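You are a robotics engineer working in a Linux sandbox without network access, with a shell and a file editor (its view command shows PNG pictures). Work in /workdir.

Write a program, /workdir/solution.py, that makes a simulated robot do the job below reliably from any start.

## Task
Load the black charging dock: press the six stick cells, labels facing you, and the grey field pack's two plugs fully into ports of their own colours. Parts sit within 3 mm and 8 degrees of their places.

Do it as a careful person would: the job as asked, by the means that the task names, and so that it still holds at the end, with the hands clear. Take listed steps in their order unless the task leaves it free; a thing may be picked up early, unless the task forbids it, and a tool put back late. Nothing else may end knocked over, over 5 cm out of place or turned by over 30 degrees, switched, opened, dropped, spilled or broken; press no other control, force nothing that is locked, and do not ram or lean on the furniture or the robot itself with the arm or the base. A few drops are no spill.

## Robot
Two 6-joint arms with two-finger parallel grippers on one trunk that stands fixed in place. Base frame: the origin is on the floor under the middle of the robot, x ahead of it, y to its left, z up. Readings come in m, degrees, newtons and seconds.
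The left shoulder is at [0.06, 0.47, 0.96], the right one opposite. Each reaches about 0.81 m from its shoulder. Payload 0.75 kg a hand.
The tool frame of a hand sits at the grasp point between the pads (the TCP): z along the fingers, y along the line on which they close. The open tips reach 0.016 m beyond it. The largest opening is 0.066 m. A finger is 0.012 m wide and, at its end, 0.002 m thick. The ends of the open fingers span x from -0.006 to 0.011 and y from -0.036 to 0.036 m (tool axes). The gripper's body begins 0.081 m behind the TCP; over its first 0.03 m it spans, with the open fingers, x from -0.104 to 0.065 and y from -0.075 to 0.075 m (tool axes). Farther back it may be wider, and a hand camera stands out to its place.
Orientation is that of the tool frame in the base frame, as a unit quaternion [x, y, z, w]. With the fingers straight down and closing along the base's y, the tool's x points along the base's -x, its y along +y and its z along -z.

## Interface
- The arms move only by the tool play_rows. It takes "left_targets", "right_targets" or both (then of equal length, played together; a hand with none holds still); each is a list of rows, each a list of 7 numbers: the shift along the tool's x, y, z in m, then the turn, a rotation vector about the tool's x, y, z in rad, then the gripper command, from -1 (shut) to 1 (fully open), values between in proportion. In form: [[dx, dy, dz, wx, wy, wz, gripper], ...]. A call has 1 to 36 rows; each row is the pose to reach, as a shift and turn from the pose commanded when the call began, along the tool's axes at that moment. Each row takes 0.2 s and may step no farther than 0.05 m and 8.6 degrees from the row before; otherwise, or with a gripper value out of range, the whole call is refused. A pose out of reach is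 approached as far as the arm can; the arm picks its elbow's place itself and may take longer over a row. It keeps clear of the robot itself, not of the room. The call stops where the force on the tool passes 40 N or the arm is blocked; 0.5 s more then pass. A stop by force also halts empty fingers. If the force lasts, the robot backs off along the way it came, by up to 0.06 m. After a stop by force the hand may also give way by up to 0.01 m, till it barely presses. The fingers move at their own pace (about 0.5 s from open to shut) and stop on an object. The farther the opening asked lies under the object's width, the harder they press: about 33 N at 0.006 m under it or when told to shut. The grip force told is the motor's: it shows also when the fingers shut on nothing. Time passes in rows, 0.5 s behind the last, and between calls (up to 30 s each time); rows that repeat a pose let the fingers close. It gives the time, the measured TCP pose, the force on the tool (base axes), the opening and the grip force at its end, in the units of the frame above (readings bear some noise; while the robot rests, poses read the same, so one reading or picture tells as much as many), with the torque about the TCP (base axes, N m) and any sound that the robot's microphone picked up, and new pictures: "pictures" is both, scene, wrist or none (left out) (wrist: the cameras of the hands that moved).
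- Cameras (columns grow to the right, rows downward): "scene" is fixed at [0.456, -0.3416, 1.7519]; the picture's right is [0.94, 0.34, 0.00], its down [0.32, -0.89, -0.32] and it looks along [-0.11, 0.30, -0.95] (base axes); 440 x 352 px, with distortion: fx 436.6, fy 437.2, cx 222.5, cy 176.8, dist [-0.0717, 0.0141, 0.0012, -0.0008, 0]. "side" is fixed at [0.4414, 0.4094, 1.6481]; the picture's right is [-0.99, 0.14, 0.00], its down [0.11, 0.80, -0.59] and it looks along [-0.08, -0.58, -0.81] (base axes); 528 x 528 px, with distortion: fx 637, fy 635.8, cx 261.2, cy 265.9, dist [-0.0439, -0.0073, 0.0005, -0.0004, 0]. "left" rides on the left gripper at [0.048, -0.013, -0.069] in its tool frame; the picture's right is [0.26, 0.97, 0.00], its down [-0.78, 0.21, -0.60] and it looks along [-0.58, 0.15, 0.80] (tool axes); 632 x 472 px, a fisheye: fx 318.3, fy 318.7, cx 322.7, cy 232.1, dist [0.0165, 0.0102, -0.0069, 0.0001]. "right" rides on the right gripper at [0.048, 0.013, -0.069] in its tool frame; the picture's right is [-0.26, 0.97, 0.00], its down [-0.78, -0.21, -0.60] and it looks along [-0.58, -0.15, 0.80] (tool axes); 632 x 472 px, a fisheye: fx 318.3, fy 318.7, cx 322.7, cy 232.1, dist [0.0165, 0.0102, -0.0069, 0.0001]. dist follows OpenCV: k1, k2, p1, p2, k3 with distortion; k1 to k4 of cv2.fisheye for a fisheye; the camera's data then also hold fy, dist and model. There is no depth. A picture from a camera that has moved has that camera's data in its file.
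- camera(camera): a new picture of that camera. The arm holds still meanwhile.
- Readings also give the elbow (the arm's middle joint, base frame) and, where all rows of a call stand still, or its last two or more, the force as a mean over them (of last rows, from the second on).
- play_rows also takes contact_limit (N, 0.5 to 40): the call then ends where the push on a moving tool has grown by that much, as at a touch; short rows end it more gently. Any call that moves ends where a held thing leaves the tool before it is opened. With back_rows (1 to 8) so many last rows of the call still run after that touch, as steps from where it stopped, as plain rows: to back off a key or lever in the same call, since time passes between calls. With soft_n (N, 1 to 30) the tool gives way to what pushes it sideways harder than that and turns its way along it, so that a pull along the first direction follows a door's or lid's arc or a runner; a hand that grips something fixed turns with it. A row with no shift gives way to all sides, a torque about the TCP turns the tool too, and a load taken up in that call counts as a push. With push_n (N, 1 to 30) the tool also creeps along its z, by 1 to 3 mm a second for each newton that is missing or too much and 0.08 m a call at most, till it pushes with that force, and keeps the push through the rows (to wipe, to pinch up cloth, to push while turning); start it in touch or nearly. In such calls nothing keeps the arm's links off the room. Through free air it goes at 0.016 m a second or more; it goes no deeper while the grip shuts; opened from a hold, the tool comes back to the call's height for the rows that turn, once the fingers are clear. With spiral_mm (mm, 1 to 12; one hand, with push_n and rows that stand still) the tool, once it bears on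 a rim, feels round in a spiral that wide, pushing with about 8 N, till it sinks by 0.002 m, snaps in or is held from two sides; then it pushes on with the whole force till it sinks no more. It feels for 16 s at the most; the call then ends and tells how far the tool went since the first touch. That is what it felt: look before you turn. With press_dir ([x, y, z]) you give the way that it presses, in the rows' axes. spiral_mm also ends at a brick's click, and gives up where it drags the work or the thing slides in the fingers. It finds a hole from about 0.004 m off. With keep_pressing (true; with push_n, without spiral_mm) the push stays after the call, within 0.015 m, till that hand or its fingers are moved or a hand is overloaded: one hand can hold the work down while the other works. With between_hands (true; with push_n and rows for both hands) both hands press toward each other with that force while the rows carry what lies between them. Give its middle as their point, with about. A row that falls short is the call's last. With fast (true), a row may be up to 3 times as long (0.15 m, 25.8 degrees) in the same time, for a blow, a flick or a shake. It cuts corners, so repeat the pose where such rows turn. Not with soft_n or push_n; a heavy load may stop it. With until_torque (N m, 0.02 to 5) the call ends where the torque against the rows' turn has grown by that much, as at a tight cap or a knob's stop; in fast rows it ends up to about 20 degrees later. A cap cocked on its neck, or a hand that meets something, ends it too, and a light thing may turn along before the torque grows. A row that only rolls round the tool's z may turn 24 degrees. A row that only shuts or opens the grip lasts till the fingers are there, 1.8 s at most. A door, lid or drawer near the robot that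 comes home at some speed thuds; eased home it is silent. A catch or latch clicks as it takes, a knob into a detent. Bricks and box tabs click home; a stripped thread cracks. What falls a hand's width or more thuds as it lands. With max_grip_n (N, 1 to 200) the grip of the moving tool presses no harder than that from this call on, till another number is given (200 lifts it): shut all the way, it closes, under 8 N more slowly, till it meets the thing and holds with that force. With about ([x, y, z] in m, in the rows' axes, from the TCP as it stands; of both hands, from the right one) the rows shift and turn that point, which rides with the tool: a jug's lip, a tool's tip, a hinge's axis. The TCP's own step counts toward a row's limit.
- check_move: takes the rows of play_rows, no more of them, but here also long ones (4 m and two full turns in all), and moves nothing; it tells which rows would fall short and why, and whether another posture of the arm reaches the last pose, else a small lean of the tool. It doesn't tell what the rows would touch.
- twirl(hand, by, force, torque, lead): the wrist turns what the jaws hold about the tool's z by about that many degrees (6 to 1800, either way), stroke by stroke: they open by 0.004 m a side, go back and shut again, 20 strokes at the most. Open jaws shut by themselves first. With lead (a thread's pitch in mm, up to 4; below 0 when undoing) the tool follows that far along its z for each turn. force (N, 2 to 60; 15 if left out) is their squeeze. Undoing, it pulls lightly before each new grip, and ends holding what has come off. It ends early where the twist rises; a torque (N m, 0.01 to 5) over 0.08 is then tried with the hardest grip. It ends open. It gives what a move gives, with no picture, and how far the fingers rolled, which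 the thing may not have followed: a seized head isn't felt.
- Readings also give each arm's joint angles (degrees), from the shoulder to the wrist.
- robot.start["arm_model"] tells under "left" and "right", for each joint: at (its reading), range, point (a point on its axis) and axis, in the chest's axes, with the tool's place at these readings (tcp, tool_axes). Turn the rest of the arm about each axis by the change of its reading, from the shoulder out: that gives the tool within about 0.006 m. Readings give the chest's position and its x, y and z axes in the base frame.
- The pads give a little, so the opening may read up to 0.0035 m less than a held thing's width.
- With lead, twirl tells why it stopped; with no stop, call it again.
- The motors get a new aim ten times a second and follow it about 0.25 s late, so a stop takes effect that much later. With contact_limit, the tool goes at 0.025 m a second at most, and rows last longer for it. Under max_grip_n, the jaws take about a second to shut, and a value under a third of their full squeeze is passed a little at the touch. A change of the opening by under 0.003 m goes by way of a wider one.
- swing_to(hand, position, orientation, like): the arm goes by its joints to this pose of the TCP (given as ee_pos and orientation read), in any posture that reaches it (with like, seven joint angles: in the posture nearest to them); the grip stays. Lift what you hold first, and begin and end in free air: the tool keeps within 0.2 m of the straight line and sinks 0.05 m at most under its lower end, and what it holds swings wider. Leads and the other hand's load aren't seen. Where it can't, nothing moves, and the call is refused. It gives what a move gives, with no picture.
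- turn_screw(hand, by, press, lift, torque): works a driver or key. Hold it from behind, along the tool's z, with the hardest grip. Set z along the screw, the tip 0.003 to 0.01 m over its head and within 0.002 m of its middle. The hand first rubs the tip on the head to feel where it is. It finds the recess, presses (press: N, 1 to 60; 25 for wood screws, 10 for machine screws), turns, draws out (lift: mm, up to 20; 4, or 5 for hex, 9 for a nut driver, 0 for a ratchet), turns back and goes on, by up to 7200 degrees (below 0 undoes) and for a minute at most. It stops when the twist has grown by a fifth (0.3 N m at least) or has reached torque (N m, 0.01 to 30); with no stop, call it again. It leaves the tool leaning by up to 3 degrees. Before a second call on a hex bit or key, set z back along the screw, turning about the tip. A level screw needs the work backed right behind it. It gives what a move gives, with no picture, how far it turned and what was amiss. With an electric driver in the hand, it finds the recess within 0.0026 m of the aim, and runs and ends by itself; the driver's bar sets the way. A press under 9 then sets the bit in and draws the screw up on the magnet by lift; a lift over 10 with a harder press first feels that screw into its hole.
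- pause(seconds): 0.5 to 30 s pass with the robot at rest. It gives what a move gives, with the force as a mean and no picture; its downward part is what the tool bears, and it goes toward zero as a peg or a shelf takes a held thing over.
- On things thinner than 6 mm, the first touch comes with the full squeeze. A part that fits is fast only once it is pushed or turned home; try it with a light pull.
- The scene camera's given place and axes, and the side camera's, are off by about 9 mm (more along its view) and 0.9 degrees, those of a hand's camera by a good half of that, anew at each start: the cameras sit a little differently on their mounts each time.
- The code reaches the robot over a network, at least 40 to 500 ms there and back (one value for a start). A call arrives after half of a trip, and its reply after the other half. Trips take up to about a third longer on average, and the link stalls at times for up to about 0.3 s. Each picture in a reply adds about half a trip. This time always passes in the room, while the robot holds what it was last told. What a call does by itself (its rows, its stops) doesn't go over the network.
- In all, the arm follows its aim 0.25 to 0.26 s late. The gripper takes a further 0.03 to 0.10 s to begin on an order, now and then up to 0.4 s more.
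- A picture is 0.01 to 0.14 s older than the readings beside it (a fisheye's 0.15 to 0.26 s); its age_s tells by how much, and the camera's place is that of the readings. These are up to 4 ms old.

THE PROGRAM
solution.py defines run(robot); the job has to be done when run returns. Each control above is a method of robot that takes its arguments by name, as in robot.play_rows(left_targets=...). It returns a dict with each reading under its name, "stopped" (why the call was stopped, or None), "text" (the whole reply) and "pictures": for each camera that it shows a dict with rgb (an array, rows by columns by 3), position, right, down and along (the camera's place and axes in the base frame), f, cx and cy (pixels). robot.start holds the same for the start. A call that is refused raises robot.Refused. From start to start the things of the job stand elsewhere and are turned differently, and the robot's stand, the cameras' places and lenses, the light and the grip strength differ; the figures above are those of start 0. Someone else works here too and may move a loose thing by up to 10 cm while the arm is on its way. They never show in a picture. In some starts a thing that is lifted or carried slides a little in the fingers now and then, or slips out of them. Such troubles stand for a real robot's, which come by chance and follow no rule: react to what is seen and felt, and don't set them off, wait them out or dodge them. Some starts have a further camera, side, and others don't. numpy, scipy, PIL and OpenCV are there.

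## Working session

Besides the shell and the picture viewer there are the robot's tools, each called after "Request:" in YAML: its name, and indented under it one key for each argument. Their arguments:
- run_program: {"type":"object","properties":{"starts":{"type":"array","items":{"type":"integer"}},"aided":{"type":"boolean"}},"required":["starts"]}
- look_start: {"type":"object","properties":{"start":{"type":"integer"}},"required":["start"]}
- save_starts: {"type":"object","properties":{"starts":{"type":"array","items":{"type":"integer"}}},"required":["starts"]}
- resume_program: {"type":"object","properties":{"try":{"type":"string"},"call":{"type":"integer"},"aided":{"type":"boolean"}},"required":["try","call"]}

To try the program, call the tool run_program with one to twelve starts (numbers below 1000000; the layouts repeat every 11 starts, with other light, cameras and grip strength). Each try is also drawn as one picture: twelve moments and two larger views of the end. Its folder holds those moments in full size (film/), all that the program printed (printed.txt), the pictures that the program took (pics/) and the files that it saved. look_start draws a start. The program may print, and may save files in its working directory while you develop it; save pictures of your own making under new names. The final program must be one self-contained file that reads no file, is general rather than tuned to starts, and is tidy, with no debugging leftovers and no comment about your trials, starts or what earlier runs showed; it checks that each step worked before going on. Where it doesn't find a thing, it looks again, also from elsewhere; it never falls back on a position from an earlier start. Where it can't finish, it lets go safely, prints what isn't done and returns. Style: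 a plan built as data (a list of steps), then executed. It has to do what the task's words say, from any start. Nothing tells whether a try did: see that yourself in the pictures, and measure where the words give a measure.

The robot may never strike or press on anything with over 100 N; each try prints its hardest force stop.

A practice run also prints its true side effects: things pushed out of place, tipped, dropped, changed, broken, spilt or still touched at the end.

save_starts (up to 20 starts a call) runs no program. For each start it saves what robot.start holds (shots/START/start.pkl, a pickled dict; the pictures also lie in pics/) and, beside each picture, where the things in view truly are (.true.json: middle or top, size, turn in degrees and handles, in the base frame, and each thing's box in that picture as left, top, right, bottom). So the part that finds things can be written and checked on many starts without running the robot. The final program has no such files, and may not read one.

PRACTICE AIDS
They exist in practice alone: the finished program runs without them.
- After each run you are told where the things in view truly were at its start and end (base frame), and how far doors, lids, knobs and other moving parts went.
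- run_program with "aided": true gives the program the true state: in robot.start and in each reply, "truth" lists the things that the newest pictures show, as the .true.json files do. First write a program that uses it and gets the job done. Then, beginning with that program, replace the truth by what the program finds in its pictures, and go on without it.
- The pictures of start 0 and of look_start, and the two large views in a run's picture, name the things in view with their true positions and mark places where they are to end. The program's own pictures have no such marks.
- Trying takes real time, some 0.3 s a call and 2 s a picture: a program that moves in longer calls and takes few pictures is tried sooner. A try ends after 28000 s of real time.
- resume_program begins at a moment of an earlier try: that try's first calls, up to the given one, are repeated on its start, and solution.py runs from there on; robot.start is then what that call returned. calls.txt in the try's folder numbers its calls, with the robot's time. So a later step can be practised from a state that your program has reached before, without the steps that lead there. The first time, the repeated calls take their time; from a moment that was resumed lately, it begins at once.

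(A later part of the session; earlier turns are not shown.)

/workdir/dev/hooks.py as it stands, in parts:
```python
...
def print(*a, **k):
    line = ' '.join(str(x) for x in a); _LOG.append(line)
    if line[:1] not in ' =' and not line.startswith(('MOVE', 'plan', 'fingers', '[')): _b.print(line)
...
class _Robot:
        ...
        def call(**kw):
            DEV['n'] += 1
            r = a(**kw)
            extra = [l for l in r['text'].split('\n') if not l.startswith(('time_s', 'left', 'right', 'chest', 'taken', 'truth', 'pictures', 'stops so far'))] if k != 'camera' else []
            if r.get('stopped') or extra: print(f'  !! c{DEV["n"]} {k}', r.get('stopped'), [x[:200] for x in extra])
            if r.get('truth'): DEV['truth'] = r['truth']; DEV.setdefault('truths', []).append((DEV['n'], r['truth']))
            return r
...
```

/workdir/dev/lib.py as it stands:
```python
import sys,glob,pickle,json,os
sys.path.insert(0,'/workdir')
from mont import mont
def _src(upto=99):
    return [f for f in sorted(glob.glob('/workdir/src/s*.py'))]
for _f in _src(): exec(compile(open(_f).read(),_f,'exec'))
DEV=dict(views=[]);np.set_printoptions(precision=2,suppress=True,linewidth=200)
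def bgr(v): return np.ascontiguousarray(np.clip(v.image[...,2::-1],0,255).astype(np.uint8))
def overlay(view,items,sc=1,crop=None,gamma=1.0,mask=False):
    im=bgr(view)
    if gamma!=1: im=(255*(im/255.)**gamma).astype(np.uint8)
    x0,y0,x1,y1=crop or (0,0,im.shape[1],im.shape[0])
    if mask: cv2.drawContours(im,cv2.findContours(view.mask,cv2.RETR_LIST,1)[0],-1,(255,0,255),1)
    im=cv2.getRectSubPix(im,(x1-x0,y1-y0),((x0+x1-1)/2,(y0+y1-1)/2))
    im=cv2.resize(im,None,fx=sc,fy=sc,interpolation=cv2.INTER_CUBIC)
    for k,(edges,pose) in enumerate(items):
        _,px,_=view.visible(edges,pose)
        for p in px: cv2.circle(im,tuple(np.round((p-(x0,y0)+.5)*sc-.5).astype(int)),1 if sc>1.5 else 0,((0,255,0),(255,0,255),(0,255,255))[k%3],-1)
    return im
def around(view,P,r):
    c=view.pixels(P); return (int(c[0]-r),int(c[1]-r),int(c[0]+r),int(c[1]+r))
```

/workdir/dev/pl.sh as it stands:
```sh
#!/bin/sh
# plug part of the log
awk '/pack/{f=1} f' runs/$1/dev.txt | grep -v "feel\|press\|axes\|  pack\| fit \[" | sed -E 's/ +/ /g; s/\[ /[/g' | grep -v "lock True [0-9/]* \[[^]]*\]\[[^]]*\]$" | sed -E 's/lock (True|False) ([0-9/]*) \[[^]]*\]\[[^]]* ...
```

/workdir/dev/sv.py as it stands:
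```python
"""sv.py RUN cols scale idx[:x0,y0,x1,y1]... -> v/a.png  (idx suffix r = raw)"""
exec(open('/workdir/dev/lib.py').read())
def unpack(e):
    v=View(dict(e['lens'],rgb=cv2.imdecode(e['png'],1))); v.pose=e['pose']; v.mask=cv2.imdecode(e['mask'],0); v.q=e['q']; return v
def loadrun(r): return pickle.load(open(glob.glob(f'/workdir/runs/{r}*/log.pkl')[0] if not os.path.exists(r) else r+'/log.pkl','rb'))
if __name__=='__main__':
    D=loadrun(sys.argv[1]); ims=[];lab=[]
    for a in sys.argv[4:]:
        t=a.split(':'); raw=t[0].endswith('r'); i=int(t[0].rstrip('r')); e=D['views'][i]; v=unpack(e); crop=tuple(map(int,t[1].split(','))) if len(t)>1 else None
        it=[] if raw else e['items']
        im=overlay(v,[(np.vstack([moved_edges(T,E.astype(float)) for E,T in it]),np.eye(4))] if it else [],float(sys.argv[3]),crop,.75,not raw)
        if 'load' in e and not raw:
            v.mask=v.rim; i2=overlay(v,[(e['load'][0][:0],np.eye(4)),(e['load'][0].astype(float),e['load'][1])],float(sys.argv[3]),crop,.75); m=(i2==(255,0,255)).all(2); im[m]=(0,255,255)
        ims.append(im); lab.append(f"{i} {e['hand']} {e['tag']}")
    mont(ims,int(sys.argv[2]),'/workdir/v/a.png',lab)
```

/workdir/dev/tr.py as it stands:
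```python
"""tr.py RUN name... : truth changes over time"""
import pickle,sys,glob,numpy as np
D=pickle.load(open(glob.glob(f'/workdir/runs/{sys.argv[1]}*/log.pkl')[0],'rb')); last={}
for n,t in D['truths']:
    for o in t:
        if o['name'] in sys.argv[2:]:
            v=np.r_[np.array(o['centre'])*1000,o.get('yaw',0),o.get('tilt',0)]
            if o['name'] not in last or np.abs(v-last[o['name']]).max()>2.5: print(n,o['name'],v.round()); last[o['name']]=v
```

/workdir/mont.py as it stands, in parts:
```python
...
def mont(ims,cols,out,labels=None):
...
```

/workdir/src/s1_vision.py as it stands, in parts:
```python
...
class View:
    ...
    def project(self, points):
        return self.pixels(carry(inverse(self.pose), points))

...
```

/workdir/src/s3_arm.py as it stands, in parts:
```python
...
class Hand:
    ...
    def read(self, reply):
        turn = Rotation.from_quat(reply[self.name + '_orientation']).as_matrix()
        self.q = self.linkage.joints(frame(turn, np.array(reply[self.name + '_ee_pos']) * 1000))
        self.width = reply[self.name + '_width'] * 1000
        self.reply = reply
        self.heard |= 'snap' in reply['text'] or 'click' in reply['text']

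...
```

```bash
cd /workdir; dev/pl.sh 014_start32 | head -70; python3 dev/tr.py 014_start32 "field pack" "field pack plug" "balance plug" | head -60
```

```text
 seek yellow plug 0.75 [-97.06 240.56 -0.09]
 study yellow plug 0.74 0.13 (array([-96.92, 240.45, -0.24]), 1, 115)
 seek white plug 0.65 [-95.53 274.1 -0.82]
 study white plug 0.7 0.0 (array([-97.06, 274.45, -0.73]), 3, 89)
plan 5 19.33
MOVE white plug left side 180 tilt 25 10.0 the narrow spare slot 180
MOVE white plug left side 180 tilt 55 10.0 the white port 180
MOVE yellow plug left side 270 tilt 55 15.0 the wide spare slot 0
MOVE yellow plug right side 0 tilt 55 10.0 the yellow port 0
== white plug the narrow spare slot call 309
 confirm 0.76 [0. -0. 0.02 0.25 -0.24 -0.08]
 confirm 0.66 [0. -0.02 0.06 0.43 0.12 0.03]
 grasp error [0.1 -0.17 -0.33]
 width 14.0
 [v69 c320] left True load [33]/[48] [-2.07 12.84 -0.72][-2.04 -0.04 0.09] at [-97.68 276.46 26.43]
 [v70 c323] left True load [29]/[50] [-0.1 1.63 0.38][0.29 -0.08 -0.37] at [-136.96 217.16 41.35]
 [v71 c325] left True load [36]/[49] [0.01 1.15 0.18][0.23 -0.37 -0.36] at [-137.45 214.71 26.86]
 seated white plug the narrow spare slot 0.29 [-0.05 0.17 -0.06] 1.0
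Setback: the white plug does not sit in the narrow spare slot.
 study yellow plug 0.72 0.1 (array([-82.96, 247.51, 1.31]), 15, 138)
 study white plug 0.37 0.0 (array([-120.07, 208.95, 40.59]), 131, -74)
 study white plug 0.67 0.0 (array([-130.13, 213.39, 27.26]), 21, 22)
plan 4 17.58
MOVE yellow plug left side 270 tilt 10 10.0 the wide spare slot 0
MOVE white plug left side 0 tilt 55 10.0 the white port 0
MOVE yellow plug right side 0 tilt 55 10.0 the yellow port 0
== yellow plug the wide spare slot call 379
 confirm 0.06 [-0. 0.04 0.03 1.11 -0.68 0.19]
 confirm 0.24 [-0.08 0.1 -0.09 -13.15 9.84 -0.76]
Setback: the yellow plug is not where it was.
 study yellow plug 0.72 0.11 (array([-78.15, 220.54, 1.27]), 41, 131)
 study white plug 0.71 0.0 (array([-129.98, 213.67, 27.78]), 21, 23)
plan 4 26.87
MOVE yellow plug left side 270 tilt 10 10.0 the wide spare slot 0
MOVE white plug left side 0 tilt 55 10.0 the white port 0
MOVE yellow plug right side 0 tilt 55 10.0 the yellow port 0
== yellow plug the wide spare slot call 415
 confirm 0.48 [-0.11 0.2 0.22 -2.33 -1.42 0.08]
Setback: the yellow plug has moved out of reach.
 study yellow plug 0.7 0.09 (array([-81.09, 221.88, 1.97]), 41, 137)
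 study white plug 0.7 0.0 (array([-130.07, 213.56, 27.79]), 21, 23)
plan 4 28.76
MOVE yellow plug left side 270 tilt 10 10.0 the wide spare slot 0
MOVE white plug left side 0 tilt 55 10.0 the white port 0
MOVE yellow plug right side 0 tilt 55 10.0 the yellow port 0
== yellow plug the wide spare slot call 452
 confirm 0.7 [0.11 0.29 0.13 -2.41 -0.01 0.85]
Setback: the yellow plug has moved out of reach.
 study yellow plug 0.74 0.11 (array([-81.67, 221.77, 2.45]), 42, 139)
 study white plug 0.71 0.0 (array([-130.13, 213.68, 27.8 ]), 21, -156)
plan 4 30.32
MOVE yellow plug left side 270 tilt 10 10.0 the wide spare slot 0
MOVE white plug left side 180 tilt 55 10.0 the white port 180
MOVE yellow plug right side 0 tilt 55 10.0 the yellow port 0
== yellow plug the wide spare slot call 490
 confirm 0.79 [0.1 0.23 0.05 -2.19 0.58 0.36]
Setback: the yellow plug has moved out of reach.
 study yellow plug 0.75 0.1 (array([-81.66, 221.16, 2.12]), 42, 137)
 study white plug 0.71 0.0 (array([-130.1 , 213.65, 27.86]), 21, 23)
plan 4 32.9
MOVE yellow plug left side 270 tilt 10 10.0 the wide spare slot 0
MOVE white plug left side 0 tilt 55 10.0 the white port 0
MOVE yellow plug right side 0 tilt 55 10.0 the yellow port 0
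== yellow plug the wide spare slot call 528
 confirm 0.77 [0.09 0.25 0.08 -2.16 -0.16 0.45]
Setback: the yellow plug has moved out of reach.
 study yellow plug 0.75 0.1 (array([-81.7 , 221.04, 2.62]), 42, 138)
 study white plug 0.69 0.0 (array([-130.14, 213.55, 27.88]), 21, 24)
plan 4 34.52
MOVE yellow plug left side 270 tilt 10 10.0 the wide spare slot 0
1 field pack plug [474.  64. 883.  26.   1.]
1 balance plug [474.  98. 879.  -1.   3.]
1 field pack [ 564.  130.  882. -160.    0.]
314 field pack plug [484.  72. 884.  51.  23.]
314 balance plug [474.  97. 879.   0.  10.]
315 field pack plug [483.  74. 883.  53.  26.]
315 balance plug [474.  96. 879.   0.  15.]
319 field pack plug [483.  72. 884.  52.  22.]
319 balance plug [474.  96. 905.   1.  14.]
321 balance plug [448.  56. 945.  64.  10.]
322 balance plug [436.  41. 920.  86.   2.]
324 field pack plug [483.  71. 884.  49.  21.]
324 balance plug [436.  39. 906.  88.   4.]
330 balance plug [436.  40. 903.  88.   4.]
341 balance plug [434.  40. 898.  87.   4.]
346 field pack plug [484.  72. 883.  49.  16.]
346 balance plug [442.  41. 907. 116.  22.]
380 field pack plug [489.  52. 879.  36.  52.]
383 field pack plug [487.  52. 881.  41.  41.]
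417 field pack plug [488.  54. 878.  43.  62.]
420 field pack plug [485.  53. 881.  44.  41.]
454 field pack plug [485.  55. 879.  42.  61.]
457 field pack plug [484.  53. 881.  45.  41.]
492 field pack plug [485.  54. 879.  41.  57.]
495 field pack plug [484.  53. 881.  44.  41.]
530 field pack plug [485.  54. 879.  42.  59.]
533 field pack plug [484.  53. 881.  44.  41.]
568 field pack plug [485.  54. 879.  40.  61.]
571 field pack plug [484.  52. 881.  43.  41.]
606 field pack plug [487.  55. 879.  47.  64.]
606 balance plug [439.  41. 900. 127.  60.]
609 field pack plug [486.  53. 881.  46.  48.]
609 balance plug [441.  40. 904. 129.  56.]
643 field pack plug [482.  57. 879.  62.  65.]
643 balance plug [ 445.   36.  911. -175.  115.]
644 balance plug [ 446.   36.  910. -173.  111.]
646 field pack plug [484.  53. 881.  47.  44.]
646 balance plug [428.  41. 902. 113.  70.]
```

```bash
cd /workdir; python3 dev/sv.py 014_start29 3 0.9 86r 88r 90r 92r 93r 95r; ls runs/014_start29 runs/014_start29/film
```

```text
runs/014_start29:
calls.txt
ck2.pkl
dev.txt
film
film.png
log.pkl
pics
printed.txt
solution.py

runs/014_start29/film:
00_0s.png
01_105s.png
02_235s.png
03_464s.png
04_724s.png
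05_1254s.png
06_1546s.png
07_2158s.png
08_2694s.png
09_3707s.png
10_4330s.png
11_4946s.png
```

View /workdir/v/a.png

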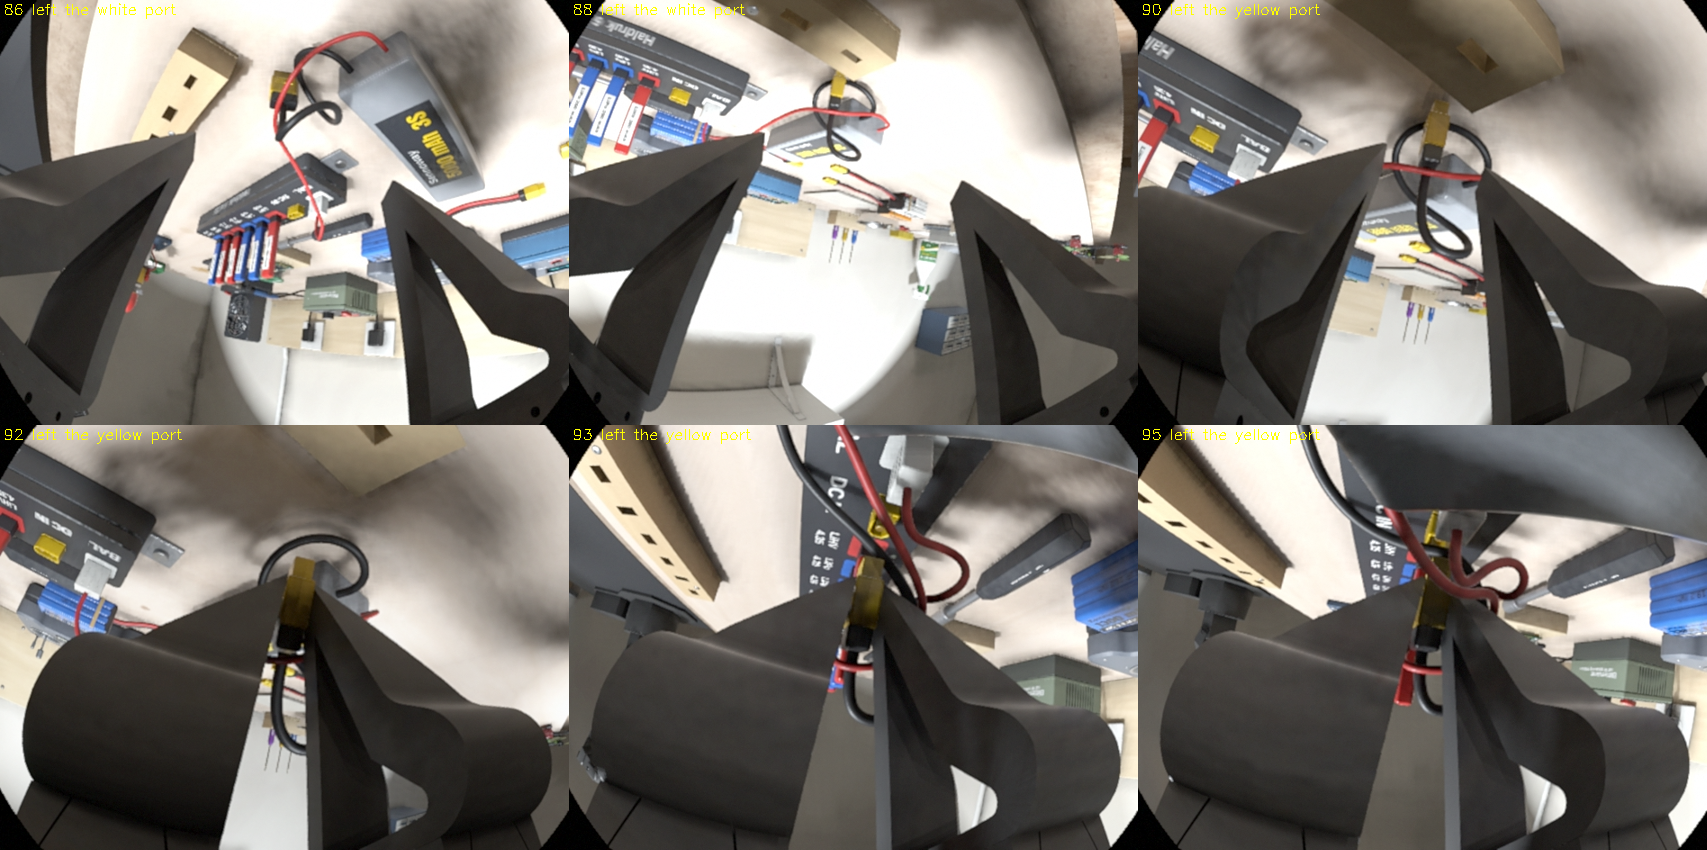

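```bash
cd /workdir; cat > dev/ov.py <<'EOF'
exec(open('/workdir/dev/sv.py').read().split("\nif __name__")[0])
ims=[];lab=[]
for r in sys.argv[2:]:
    D=loadrun(r); n,kind,pose,leads=[l for l in D['leads'] if l[1]=='white'][0]
    # the first seek view (from above) and one study view
    log=open(glob.glob(f'/workdir/runs/{r}*/dev.txt')[0]).read().split('\n'); k=[i for i,l in enumerate(log) if ' pack ' in l][0]
    first=int([l for l in log[:k] if l.startswith('  [v')][-4].split()[0][2:])
    for i in (first,first+1,first+2):
        v=unpack(D['views'][i]); c=v.project(np.array([[-110,230,20.]]))[0]; R=125; S=2.2
        M=np.array([[S,0,-S*(c[0]-R)],[0,S,-S*(c[1]-R*.8)]]); im=cv2.warpAffine(v.image[...,:3],M,(int(2*R*S),int(1.6*R*S)),flags=cv2.INTER_CUBIC).clip(0,255).astype(np.uint8).copy()
        if sys.argv[1]=='1':
          for L,col in zip(leads,((0,255,0),(0,255,255))):
            for p in v.project(L[:len(L)//2+1])@M[:,:2].T+M[:,2]: cv2.circle(im,(int(p[0]),int(p[1])),1,col,-1)
        ims.append(cv2.rotate(im,cv2.ROTATE_180)); lab.append(f'{r} {i}')
mont(ims,3,'/workdir/v/a.png',lab)
EOF
python3 dev/ov.py 1 014_start23 014_start24 014_start25; pip list 2>/dev/null | head -30
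```

```text
(no output)
```

View /workdir/v/a.png

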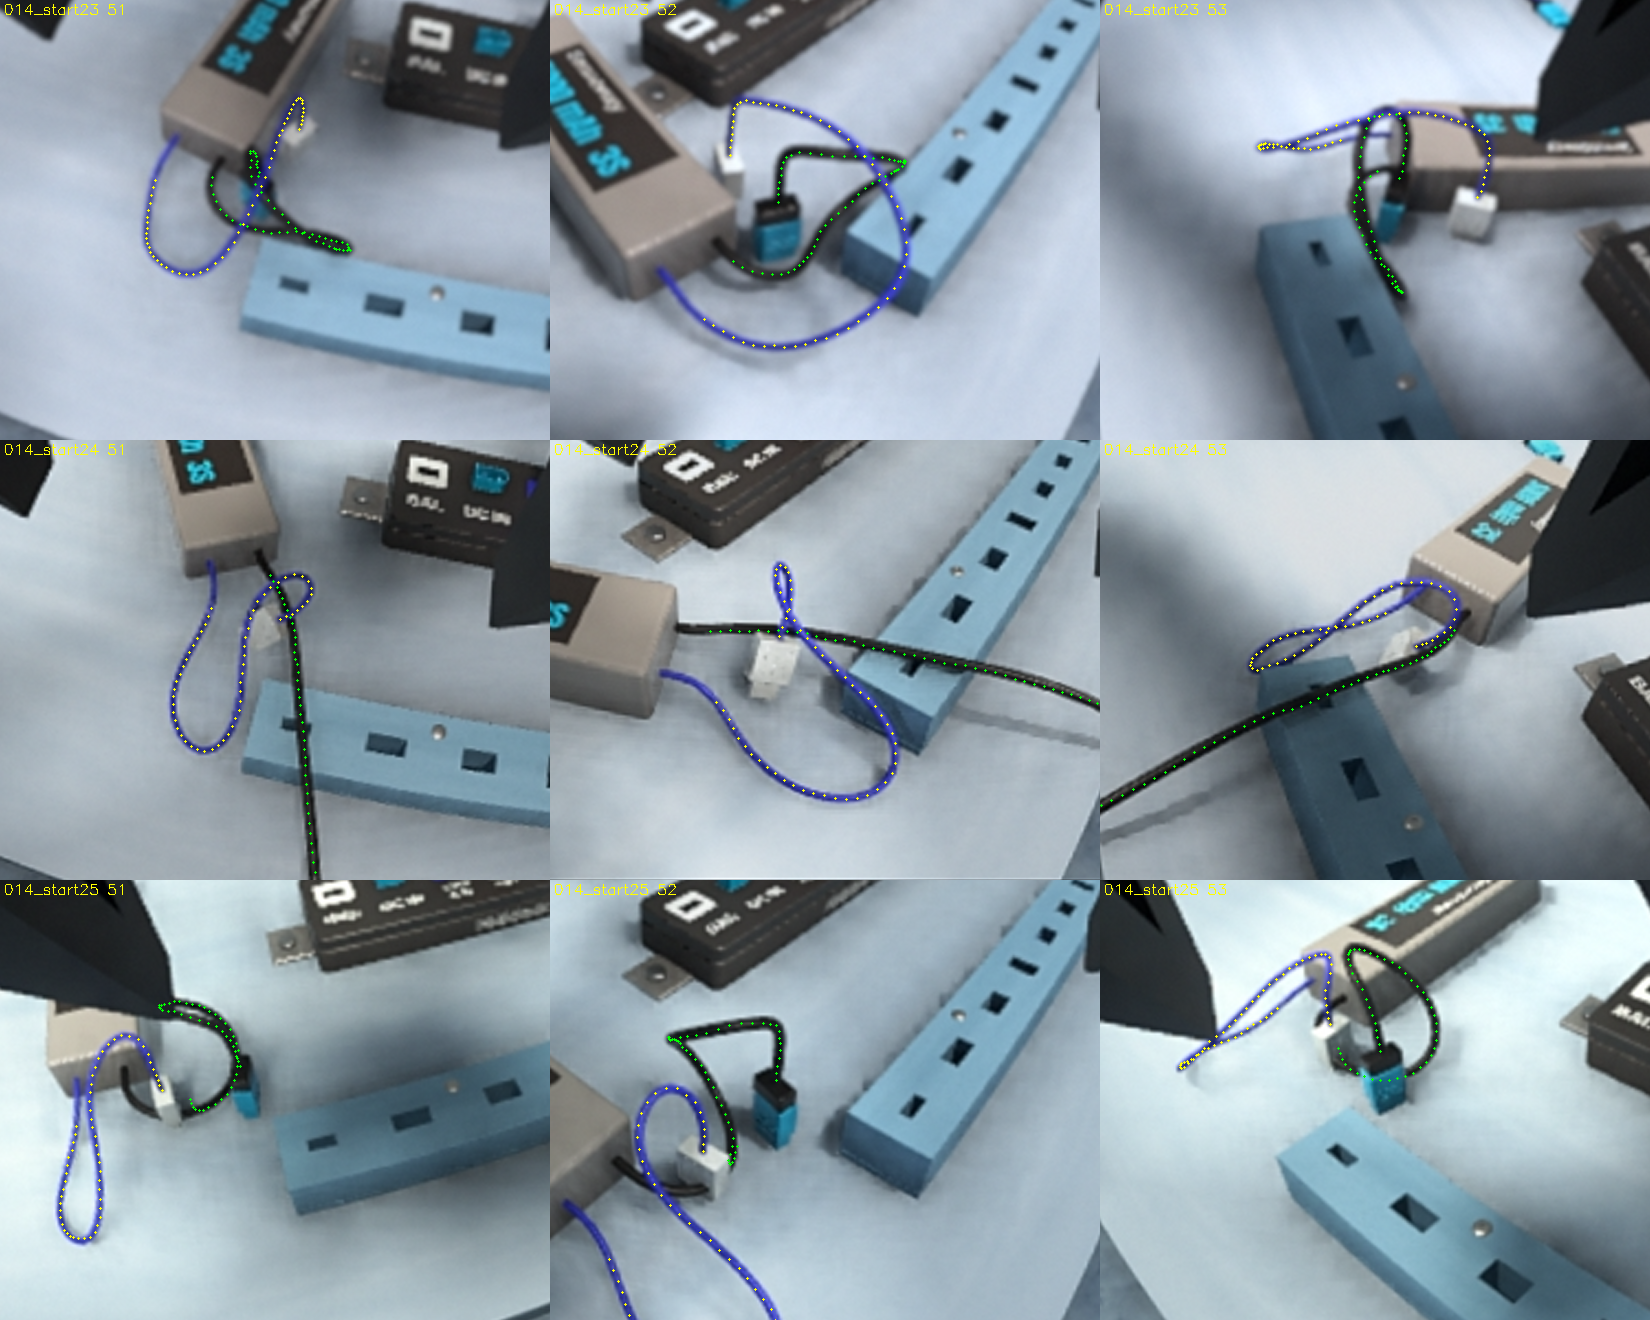

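```bash
cd /workdir; cat > dev/tk.py <<'EOF'
"""tk.py RUN call... : the confirm views after these checkpoints"""
exec(open('/workdir/dev/sv.py').read().split("\nif __name__")[0])
ims=[];lab=[]
for a in sys.argv[1:]:
    r,c,*k=a.split(':'); D=loadrun(r); idx=[i for i,e in enumerate(D['views']) if e['call']>int(c)][:int(k[0]) if k else 2]
    for i in idx:
        v=unpack(D['views'][i]); im=v.image[...,:3][20:400,110:530].astype(np.uint8)[...,::1].copy(); ims.append(cv2.resize(im,None,fx=1.3,fy=1.3,interpolation=cv2.INTER_CUBIC)); lab.append(f"{r} {i} c{D['views'][i]['call']}")
ims=[i[...,::-1].copy() for i in ims]
mont(ims,3,'/workdir/v/a.png',lab)
EOF
python3 dev/tk.py 014_start23:334:1 014_start23:360:1 014_start25:322:1 014_start25:351:2 014_start32:379:1 014_start32:309:3
```

```text
(no output)
```

View /workdir/v/a.png

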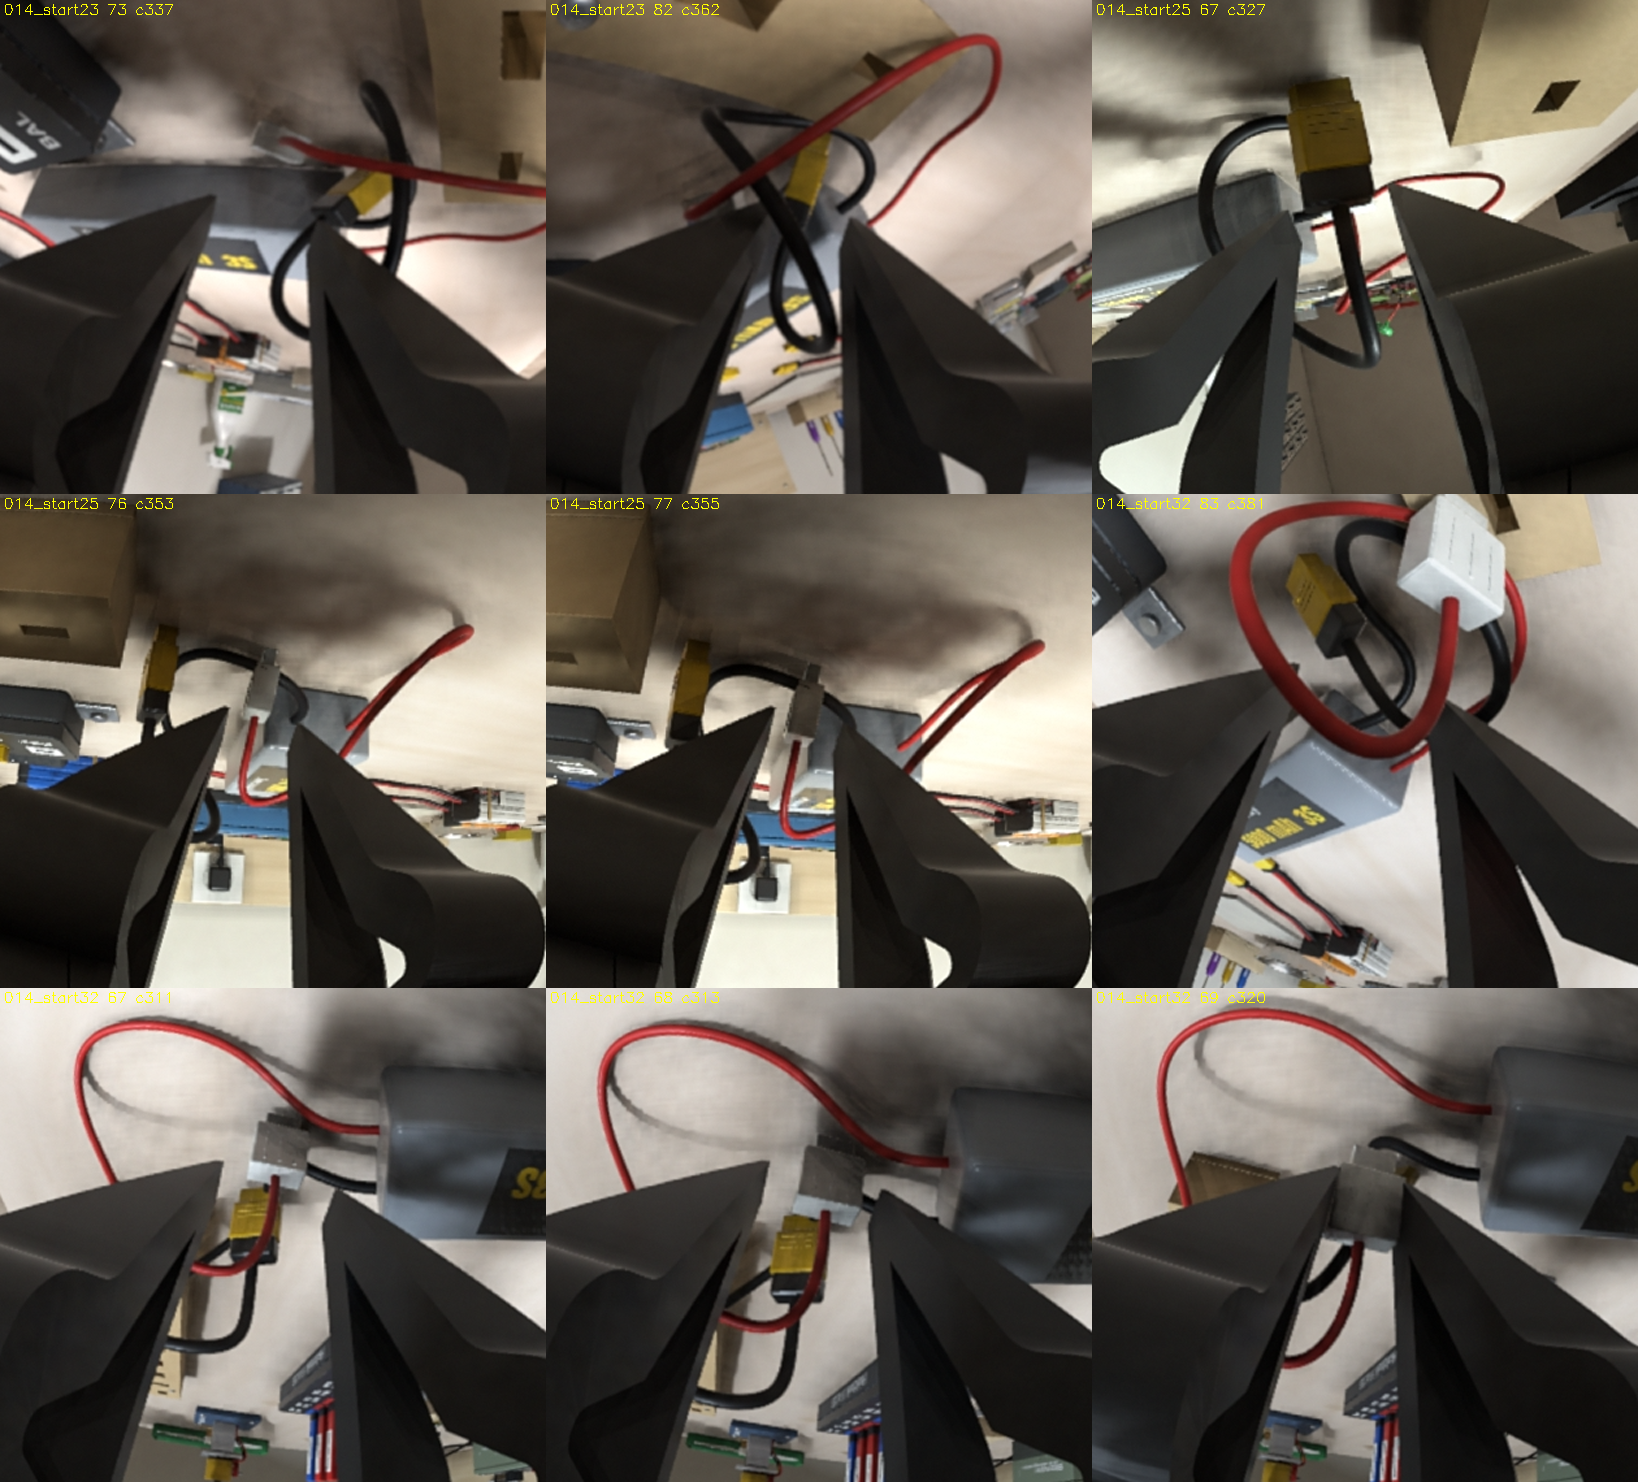

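```bash
cd /workdir; for d in runs/014*; do echo $d $(stat -c '%y' $d/solution.py $d/dev.txt $d/film.png | cut -c12-19) $(ls $d/pics | head -1 | xargs -I{} stat -c '%y' $d/pics/{} | cut -c12-19); done; sed -n '1,12p;60,100p' runs/014_start26/calls.txt | cut -c1-150; grep -n "==" runs/014_start26/dev.txt; nproc; df -h /workdir | tail -1
```

```text
runs/014_start23 01:32:27 02:06:19 00:00:00 00:00:00
runs/014_start24 01:33:00 02:09:43 00:00:00 00:00:00
runs/014_start25 01:32:57 02:15:08 00:00:00 00:00:00
runs/014_start26 01:32:27 02:00:01 00:00:00 00:00:00
runs/014_start28 01:32:59 02:10:11 00:00:00 00:00:00
runs/014_start29 01:32:27 03:36:17 00:00:00 00:00:00
runs/014_start31 01:32:58 02:04:38 00:00:00 00:00:00
runs/014_start32 01:32:27 02:25:13 00:00:00 00:00:00
1 1.5 s play_rows
2 2.7 s play_rows
3 3.6 s swing_to
4 11.6 s play_rows
5 12.5 s play_rows
6 14.2 s play_rows
7 15.4 s play_rows
8 16.4 s swing_to
9 24.3 s play_rows
10 27.3 s play_rows
11 27.5 s camera
12 35.8 s play_rows
60 205.3 s play_rows
61 206.2 s play_rows
62 207.4 s play_rows
63 208.3 s play_rows
64 209.3 s play_rows
65 211.8 s play_rows
66 214.2 s play_rows
67 214.4 s camera
68 219.2 s play_rows
69 219.5 s camera
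70 221.8 s play_rows
71 223.2 s play_rows
72 224.2 s play_rows
73 225.1 s play_rows
74 226.2 s play_rows
75 228.0 s play_rows
76 230.7 s play_rows
77 231.0 s camera
78 235.4 s play_rows
79 235.6 s camera
80 241.1 s play_rows
81 241.3 s camera
82 242.7 s play_rows
83 243.7 s play_rows
84 244.6 s play_rows
85 245.6 s play_rows
86 247.3 s play_rows
87 248.5 s play_rows
88 249.5 s play_rows
89 250.5 s play_rows
90 251.4 s play_rows
91 252.6 s play_rows
92 253.5 s play_rows
93 254.4 s play_rows
94 256.6 s play_rows
95 259.0 s play_rows
96 259.2 s camera
97 267.8 s play_rows
98 271.1 s play_rows
99 279.2 s play_rows
100 281.9 s play_rows
35:==  red cell the red port 3 call 33
54:==  blue cell the blue port 5 call 67
71:==  red cell the red port 6 call 96
87:==  red cell slot 5 call 128
118:==  red cell the red port 2 call 173
135:==  blue cell the blue port 4 call 206
154:==  blue cell the blue port 1 call 238
216:==  white plug the white port call 326
247:==  yellow plug the yellow port call 370
2
/dev/vda        252G  4.3G   77G   6% /
```

```bash
cd /workdir; for s in 26 28 31; do echo "--- $s"; dev/pl.sh 014_start$s | grep -v "\[v\|confirm\|width\|grasp error"; python3 dev/tr.py 014_start$s "field pack"; done; python3 - <<'EOF'
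import re,glob
for f in sorted(glob.glob('/workdir/runs/014*/dev.txt')):
    out=[];n=0;p=0;name=''
    for l in open(f):
        if l.startswith('=='):
            if name and (n or p): out.append(f'{name}:{n}/{p}')
            w=l.split(); name=w[1][0]+w[2][0]+'>'+w[4][:2]; n=p=0
        elif 'feel' in l: n+=1
        elif 'press' in l: p+=1
    out.append(f'{name}:{n}/{p}'); print(f[14:25],' '.join(out[:16]))
EOF
```

```text
--- 26
 seek yellow plug 0.88 [-96.85 240.26 -0.15]
 study yellow plug 0.82 0.11 (array([-97.09, 240.19, -0.04]), 5, 16)
 seek white plug 0.75 [-97.54 273.37 0.4 ]
 study white plug 0.67 0.0 (array([-97.16, 272.89, -0.6 ]), 1, 128)
plan 3 4.0
MOVE white plug left side 180 tilt 25 10.0 the white port 180
MOVE yellow plug left side 0 tilt 45 10.0 the yellow port 0
== white plug the white port call 326
Setback: the white plug is not seen in the hand.
 !! c352 play_rows None ['heard: snap']
 seated white plug the white port 0.73 [0.09 0.03 -0.21] 1.9
 study yellow plug 0.69 0.06 (array([-96.89, 240.08, 0.42]), 18, 10)
plan 2 4.81
MOVE yellow plug left side 0 tilt 55 10.0 the yellow port 0
== yellow plug the yellow port call 370
 !! c404 play_rows None ['heard: snap']
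 seated yellow plug the yellow port 0.67 [0.02 0.35 0.9 ] 0.6
 seated yellow plug the yellow port 0.7 [-0.09 0.32 0.79] 4.2
 seated white plug the white port 0.76 [0.28 -0.23 0.32] 0.9
All cells and plugs are docked.
calls 428 views 89 cpu 195
1 field pack [ 515.  180.  882. -164.    0.]
382 field pack [ 526.  159.  882. -143.    0.]
--- 28
 seek yellow plug 0.73 [-96.64 240.23 -0.71]
 study yellow plug 0.62 0.15 (array([-97.86, 240.29, -0.23]), 0, -141)
 study yellow plug 0.63 0.14 (array([-97.83, 240.26, -0.26]), 0, -141)
 seek white plug 0.63 [-164.67 157.96 0.08]
 study white plug 0.58 0.0 (array([-164.61, 158.46, 0.18]), 9, -121)
 study white plug 0.62 0.0 (array([-164.64, 158.5 , 0.24]), 9, 59)
 study white plug 0.61 0.0 (array([-164.55, 158.4 , 0.12]), 9, 59)
plan 6 15.2
MOVE white plug left side 270 tilt 45 15.0 the white port 0
MOVE yellow plug left side 0 tilt 30 10.0 the wide spare slot 0
MOVE yellow plug left side 270 tilt 30 10.0 the yellow port 0
== white plug the white port call 312
Setback: the white plug lies badly in the hand.
 seated white plug the narrow spare slot 0.52 [0.51 0.05 0.28] 2.0
 study yellow plug 0.5 0.09 (array([-98.4 , 240.38, 0.36]), 8, -143)
 study yellow plug 0.51 0.07 (array([-98.39, 240.39, 0.21]), 8, -142)
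 study yellow plug 0.55 0.07 (array([-98.47, 240.42, 0.31]), 8, -143)
 study white plug 0.64 0.0 (array([-135.8 , 216.4 , 17.55]), 3, -5)
plan 4 4.12
MOVE white plug left side 180 tilt 35 10.0 the white port 180
MOVE yellow plug left side 0 tilt 45 10.0 the yellow port 0
== white plug the white port call 403
 !! c432 play_rows None ['heard: snap']
 seated white plug the white port 0.54 [0.13 0.15 -0.47] 1.2
 study yellow plug 0.66 0.01 (array([-84.63, 250.14, 2.88]), 50, -129)
 study yellow plug 0.66 0.07 (array([-84.72, 250.24, 2.84]), 50, -128)
plan 2 1.61
MOVE yellow plug left side 0 tilt 55 10.0 the yellow port 0
== yellow plug the yellow port call 454
 !! c491 play_rows None ['heard: snap']
 seated yellow plug the yellow port 0.77 [0.02 -0.03 -0.37] 0.5
 seated yellow plug the yellow port 0.74 [0.03 0.2 -0.49] 0.4
 seated white plug the white port 0.64 [0.05 -0.02 -0.26] 0.3
All cells and plugs are docked.
calls 512 views 120 cpu 453
1 field pack [465. 308. 882. 169.   0.]
468 field pack [ 478.  274.  882. -161.    0.]
--- 31
 seek yellow plug 0.86 [-95.94 240.69 -0.05]
 study yellow plug 0.76 0.14 (array([-96.21, 240.37, -0.36]), 0, -58)
 seek white plug 0.62 [-47.07 179.93 -0.29]
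 study white plug 0.71 0.0 (array([-47.1 , 180.35, -0.43]), 0, 160)
plan 5 11.01
MOVE white plug left side 180 tilt 20 10.0 the narrow spare slot 180
MOVE white plug left side 180 tilt 50 10.0 the white port 180
MOVE yellow plug right side 90 tilt 35 10.0 the wide spare slot 0
MOVE yellow plug right side 0 tilt 55 10.0 the yellow port 0
== white plug the narrow spare slot call 328
 seated white plug the narrow spare slot 0.69 [0.16 0.12 3.79] 5.6
Setback: the white plug does not sit in the narrow spare slot.
 study yellow plug 0.79 0.17 (array([-88.8 , 239.23, -0.25]), 2, -55)
 study white plug 0.71 0.0 (array([-135.77, 216.66, 18.97]), 13, -2)
plan 4 5.82
MOVE white plug left side 270 tilt 45 10.0 the white port 0
MOVE yellow plug right side 90 tilt 35 10.0 the wide spare slot 0
MOVE yellow plug right side 0 tilt 55 10.0 the yellow port 0
== white plug the white port call 385
 !! c411 play_rows None ['heard: snap']
 seated white plug the white port 0.58 [-0.08 -0.01 -0.21] 1.5
 study yellow plug 0.67 0.12 (array([-89.09, 239. , 1.79]), 18, -58)
plan 3 4.71
MOVE yellow plug left side 0 tilt 10 10.0 the wide spare slot 0
MOVE yellow plug right side 0 tilt 55 10.0 the yellow port 0
== yellow plug the wide spare slot call 433
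 seated yellow plug the wide spare slot 0.45 [0.12 -0.39 2.04] 3.0
 study yellow plug 0.76 0.08 (array([-136.31, 181.85, 20.14]), 16, -1)
plan 2 2.23
MOVE yellow plug right side 0 tilt 50 10.0 the yellow port 0
== yellow plug the yellow port call 473
 !! c508 play_rows None ['heard: snap']
 seated yellow plug the yellow port 0.54 [-0.01 0.09 -2.47] 1.2
 seated yellow plug the yellow port 0.79 [-0.03 0.37 -0.33] 1.4
 seated white plug the white port 0.64 [-0.07 -0.03 1.03] 2.3
All cells and plugs are docked.
calls 529 views 114 cpu 245
1 field pack [515. 108. 882. 169.   0.]
445 field pack [ 486.   63.  882. -158.    0.]
446 field pack [ 483.   60.  882. -156.    0.]
485 field pack [ 481.   57.  882. -154.    0.]
486 field pack [ 474.   50.  883. -150.    1.]
488 field pack [460.  62. 904. -61.  90.]
490 field pack [436.  44. 882. -63.   0.]
014_start23 rc>re:3/3 bc>bl:2/4 bc>bl:2/4 bc>bl:3/3 rc>2:19/3 rc>re:2/2 rc>re:4/4 wp>wh:6/3
014_start24 rc>re:3/4 bc>bl:2/4 bc>bl:3/4 rc>2:2/3 rc>re:1/6 rc>re:3/3 bc>bl:4/4 wp>wh:15/1 yp>wi:3/3 yp>ye:0/0
014_start25 rc>re:2/5 bc>bl:3/4 bc>bl:4/5 rc>2:14/4 rc>re:4/3 rc>re:3/5 bc>bl:3/4 yp>wi:2/1 yp>ye:12/8
014_start26 rc>re:3/5 bc>bl:2/4 rc>re:2/3 rc>5:18/3 rc>re:3/3 bc>bl:3/5 bc>bl:2/4 wp>wh:2/5 yp>ye:6/10
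014_start28 rc>re:4/4 rc>re:2/3 bc>bl:3/5 bc>bl:2/5 rc>re:3/5 bc>bl:2/2 wp>wh:22/4 wp>wh:3/5 yp>ye:5/11
014_start29 rc>re:3/4 bc>bl:2/5 bc>bl:12/5 rc>2:16/1 rc>re:20/4 rc>re:19/4 bc>bl:3/2 wp>wh:4/3 yp>ye:47/0 yp>wi:2/2 bc>bl:3/2
014_start31 rc>re:2/5 bc>bl:3/5 bc>bl:3/4 rc>2:6/6 rc>re:3/2 rc>re:3/5 bc>bl:6/5 wp>na:1/2 wp>wh:3/4 yp>wi:1/2 yp>ye:5/9
014_start32 rc>re:3/4 bc>bl:2/4 bc>bl:2/4 rc>2:1/4 rc>re:3/3 rc>re:2/4 bc>bl:2/4 wp>na:12/2 yp>wi:0/0
```

```bash
cd /workdir; python3 dev/tk.py 014_start31:433:5 014_start31:473:4
```

```text
(no output)
```

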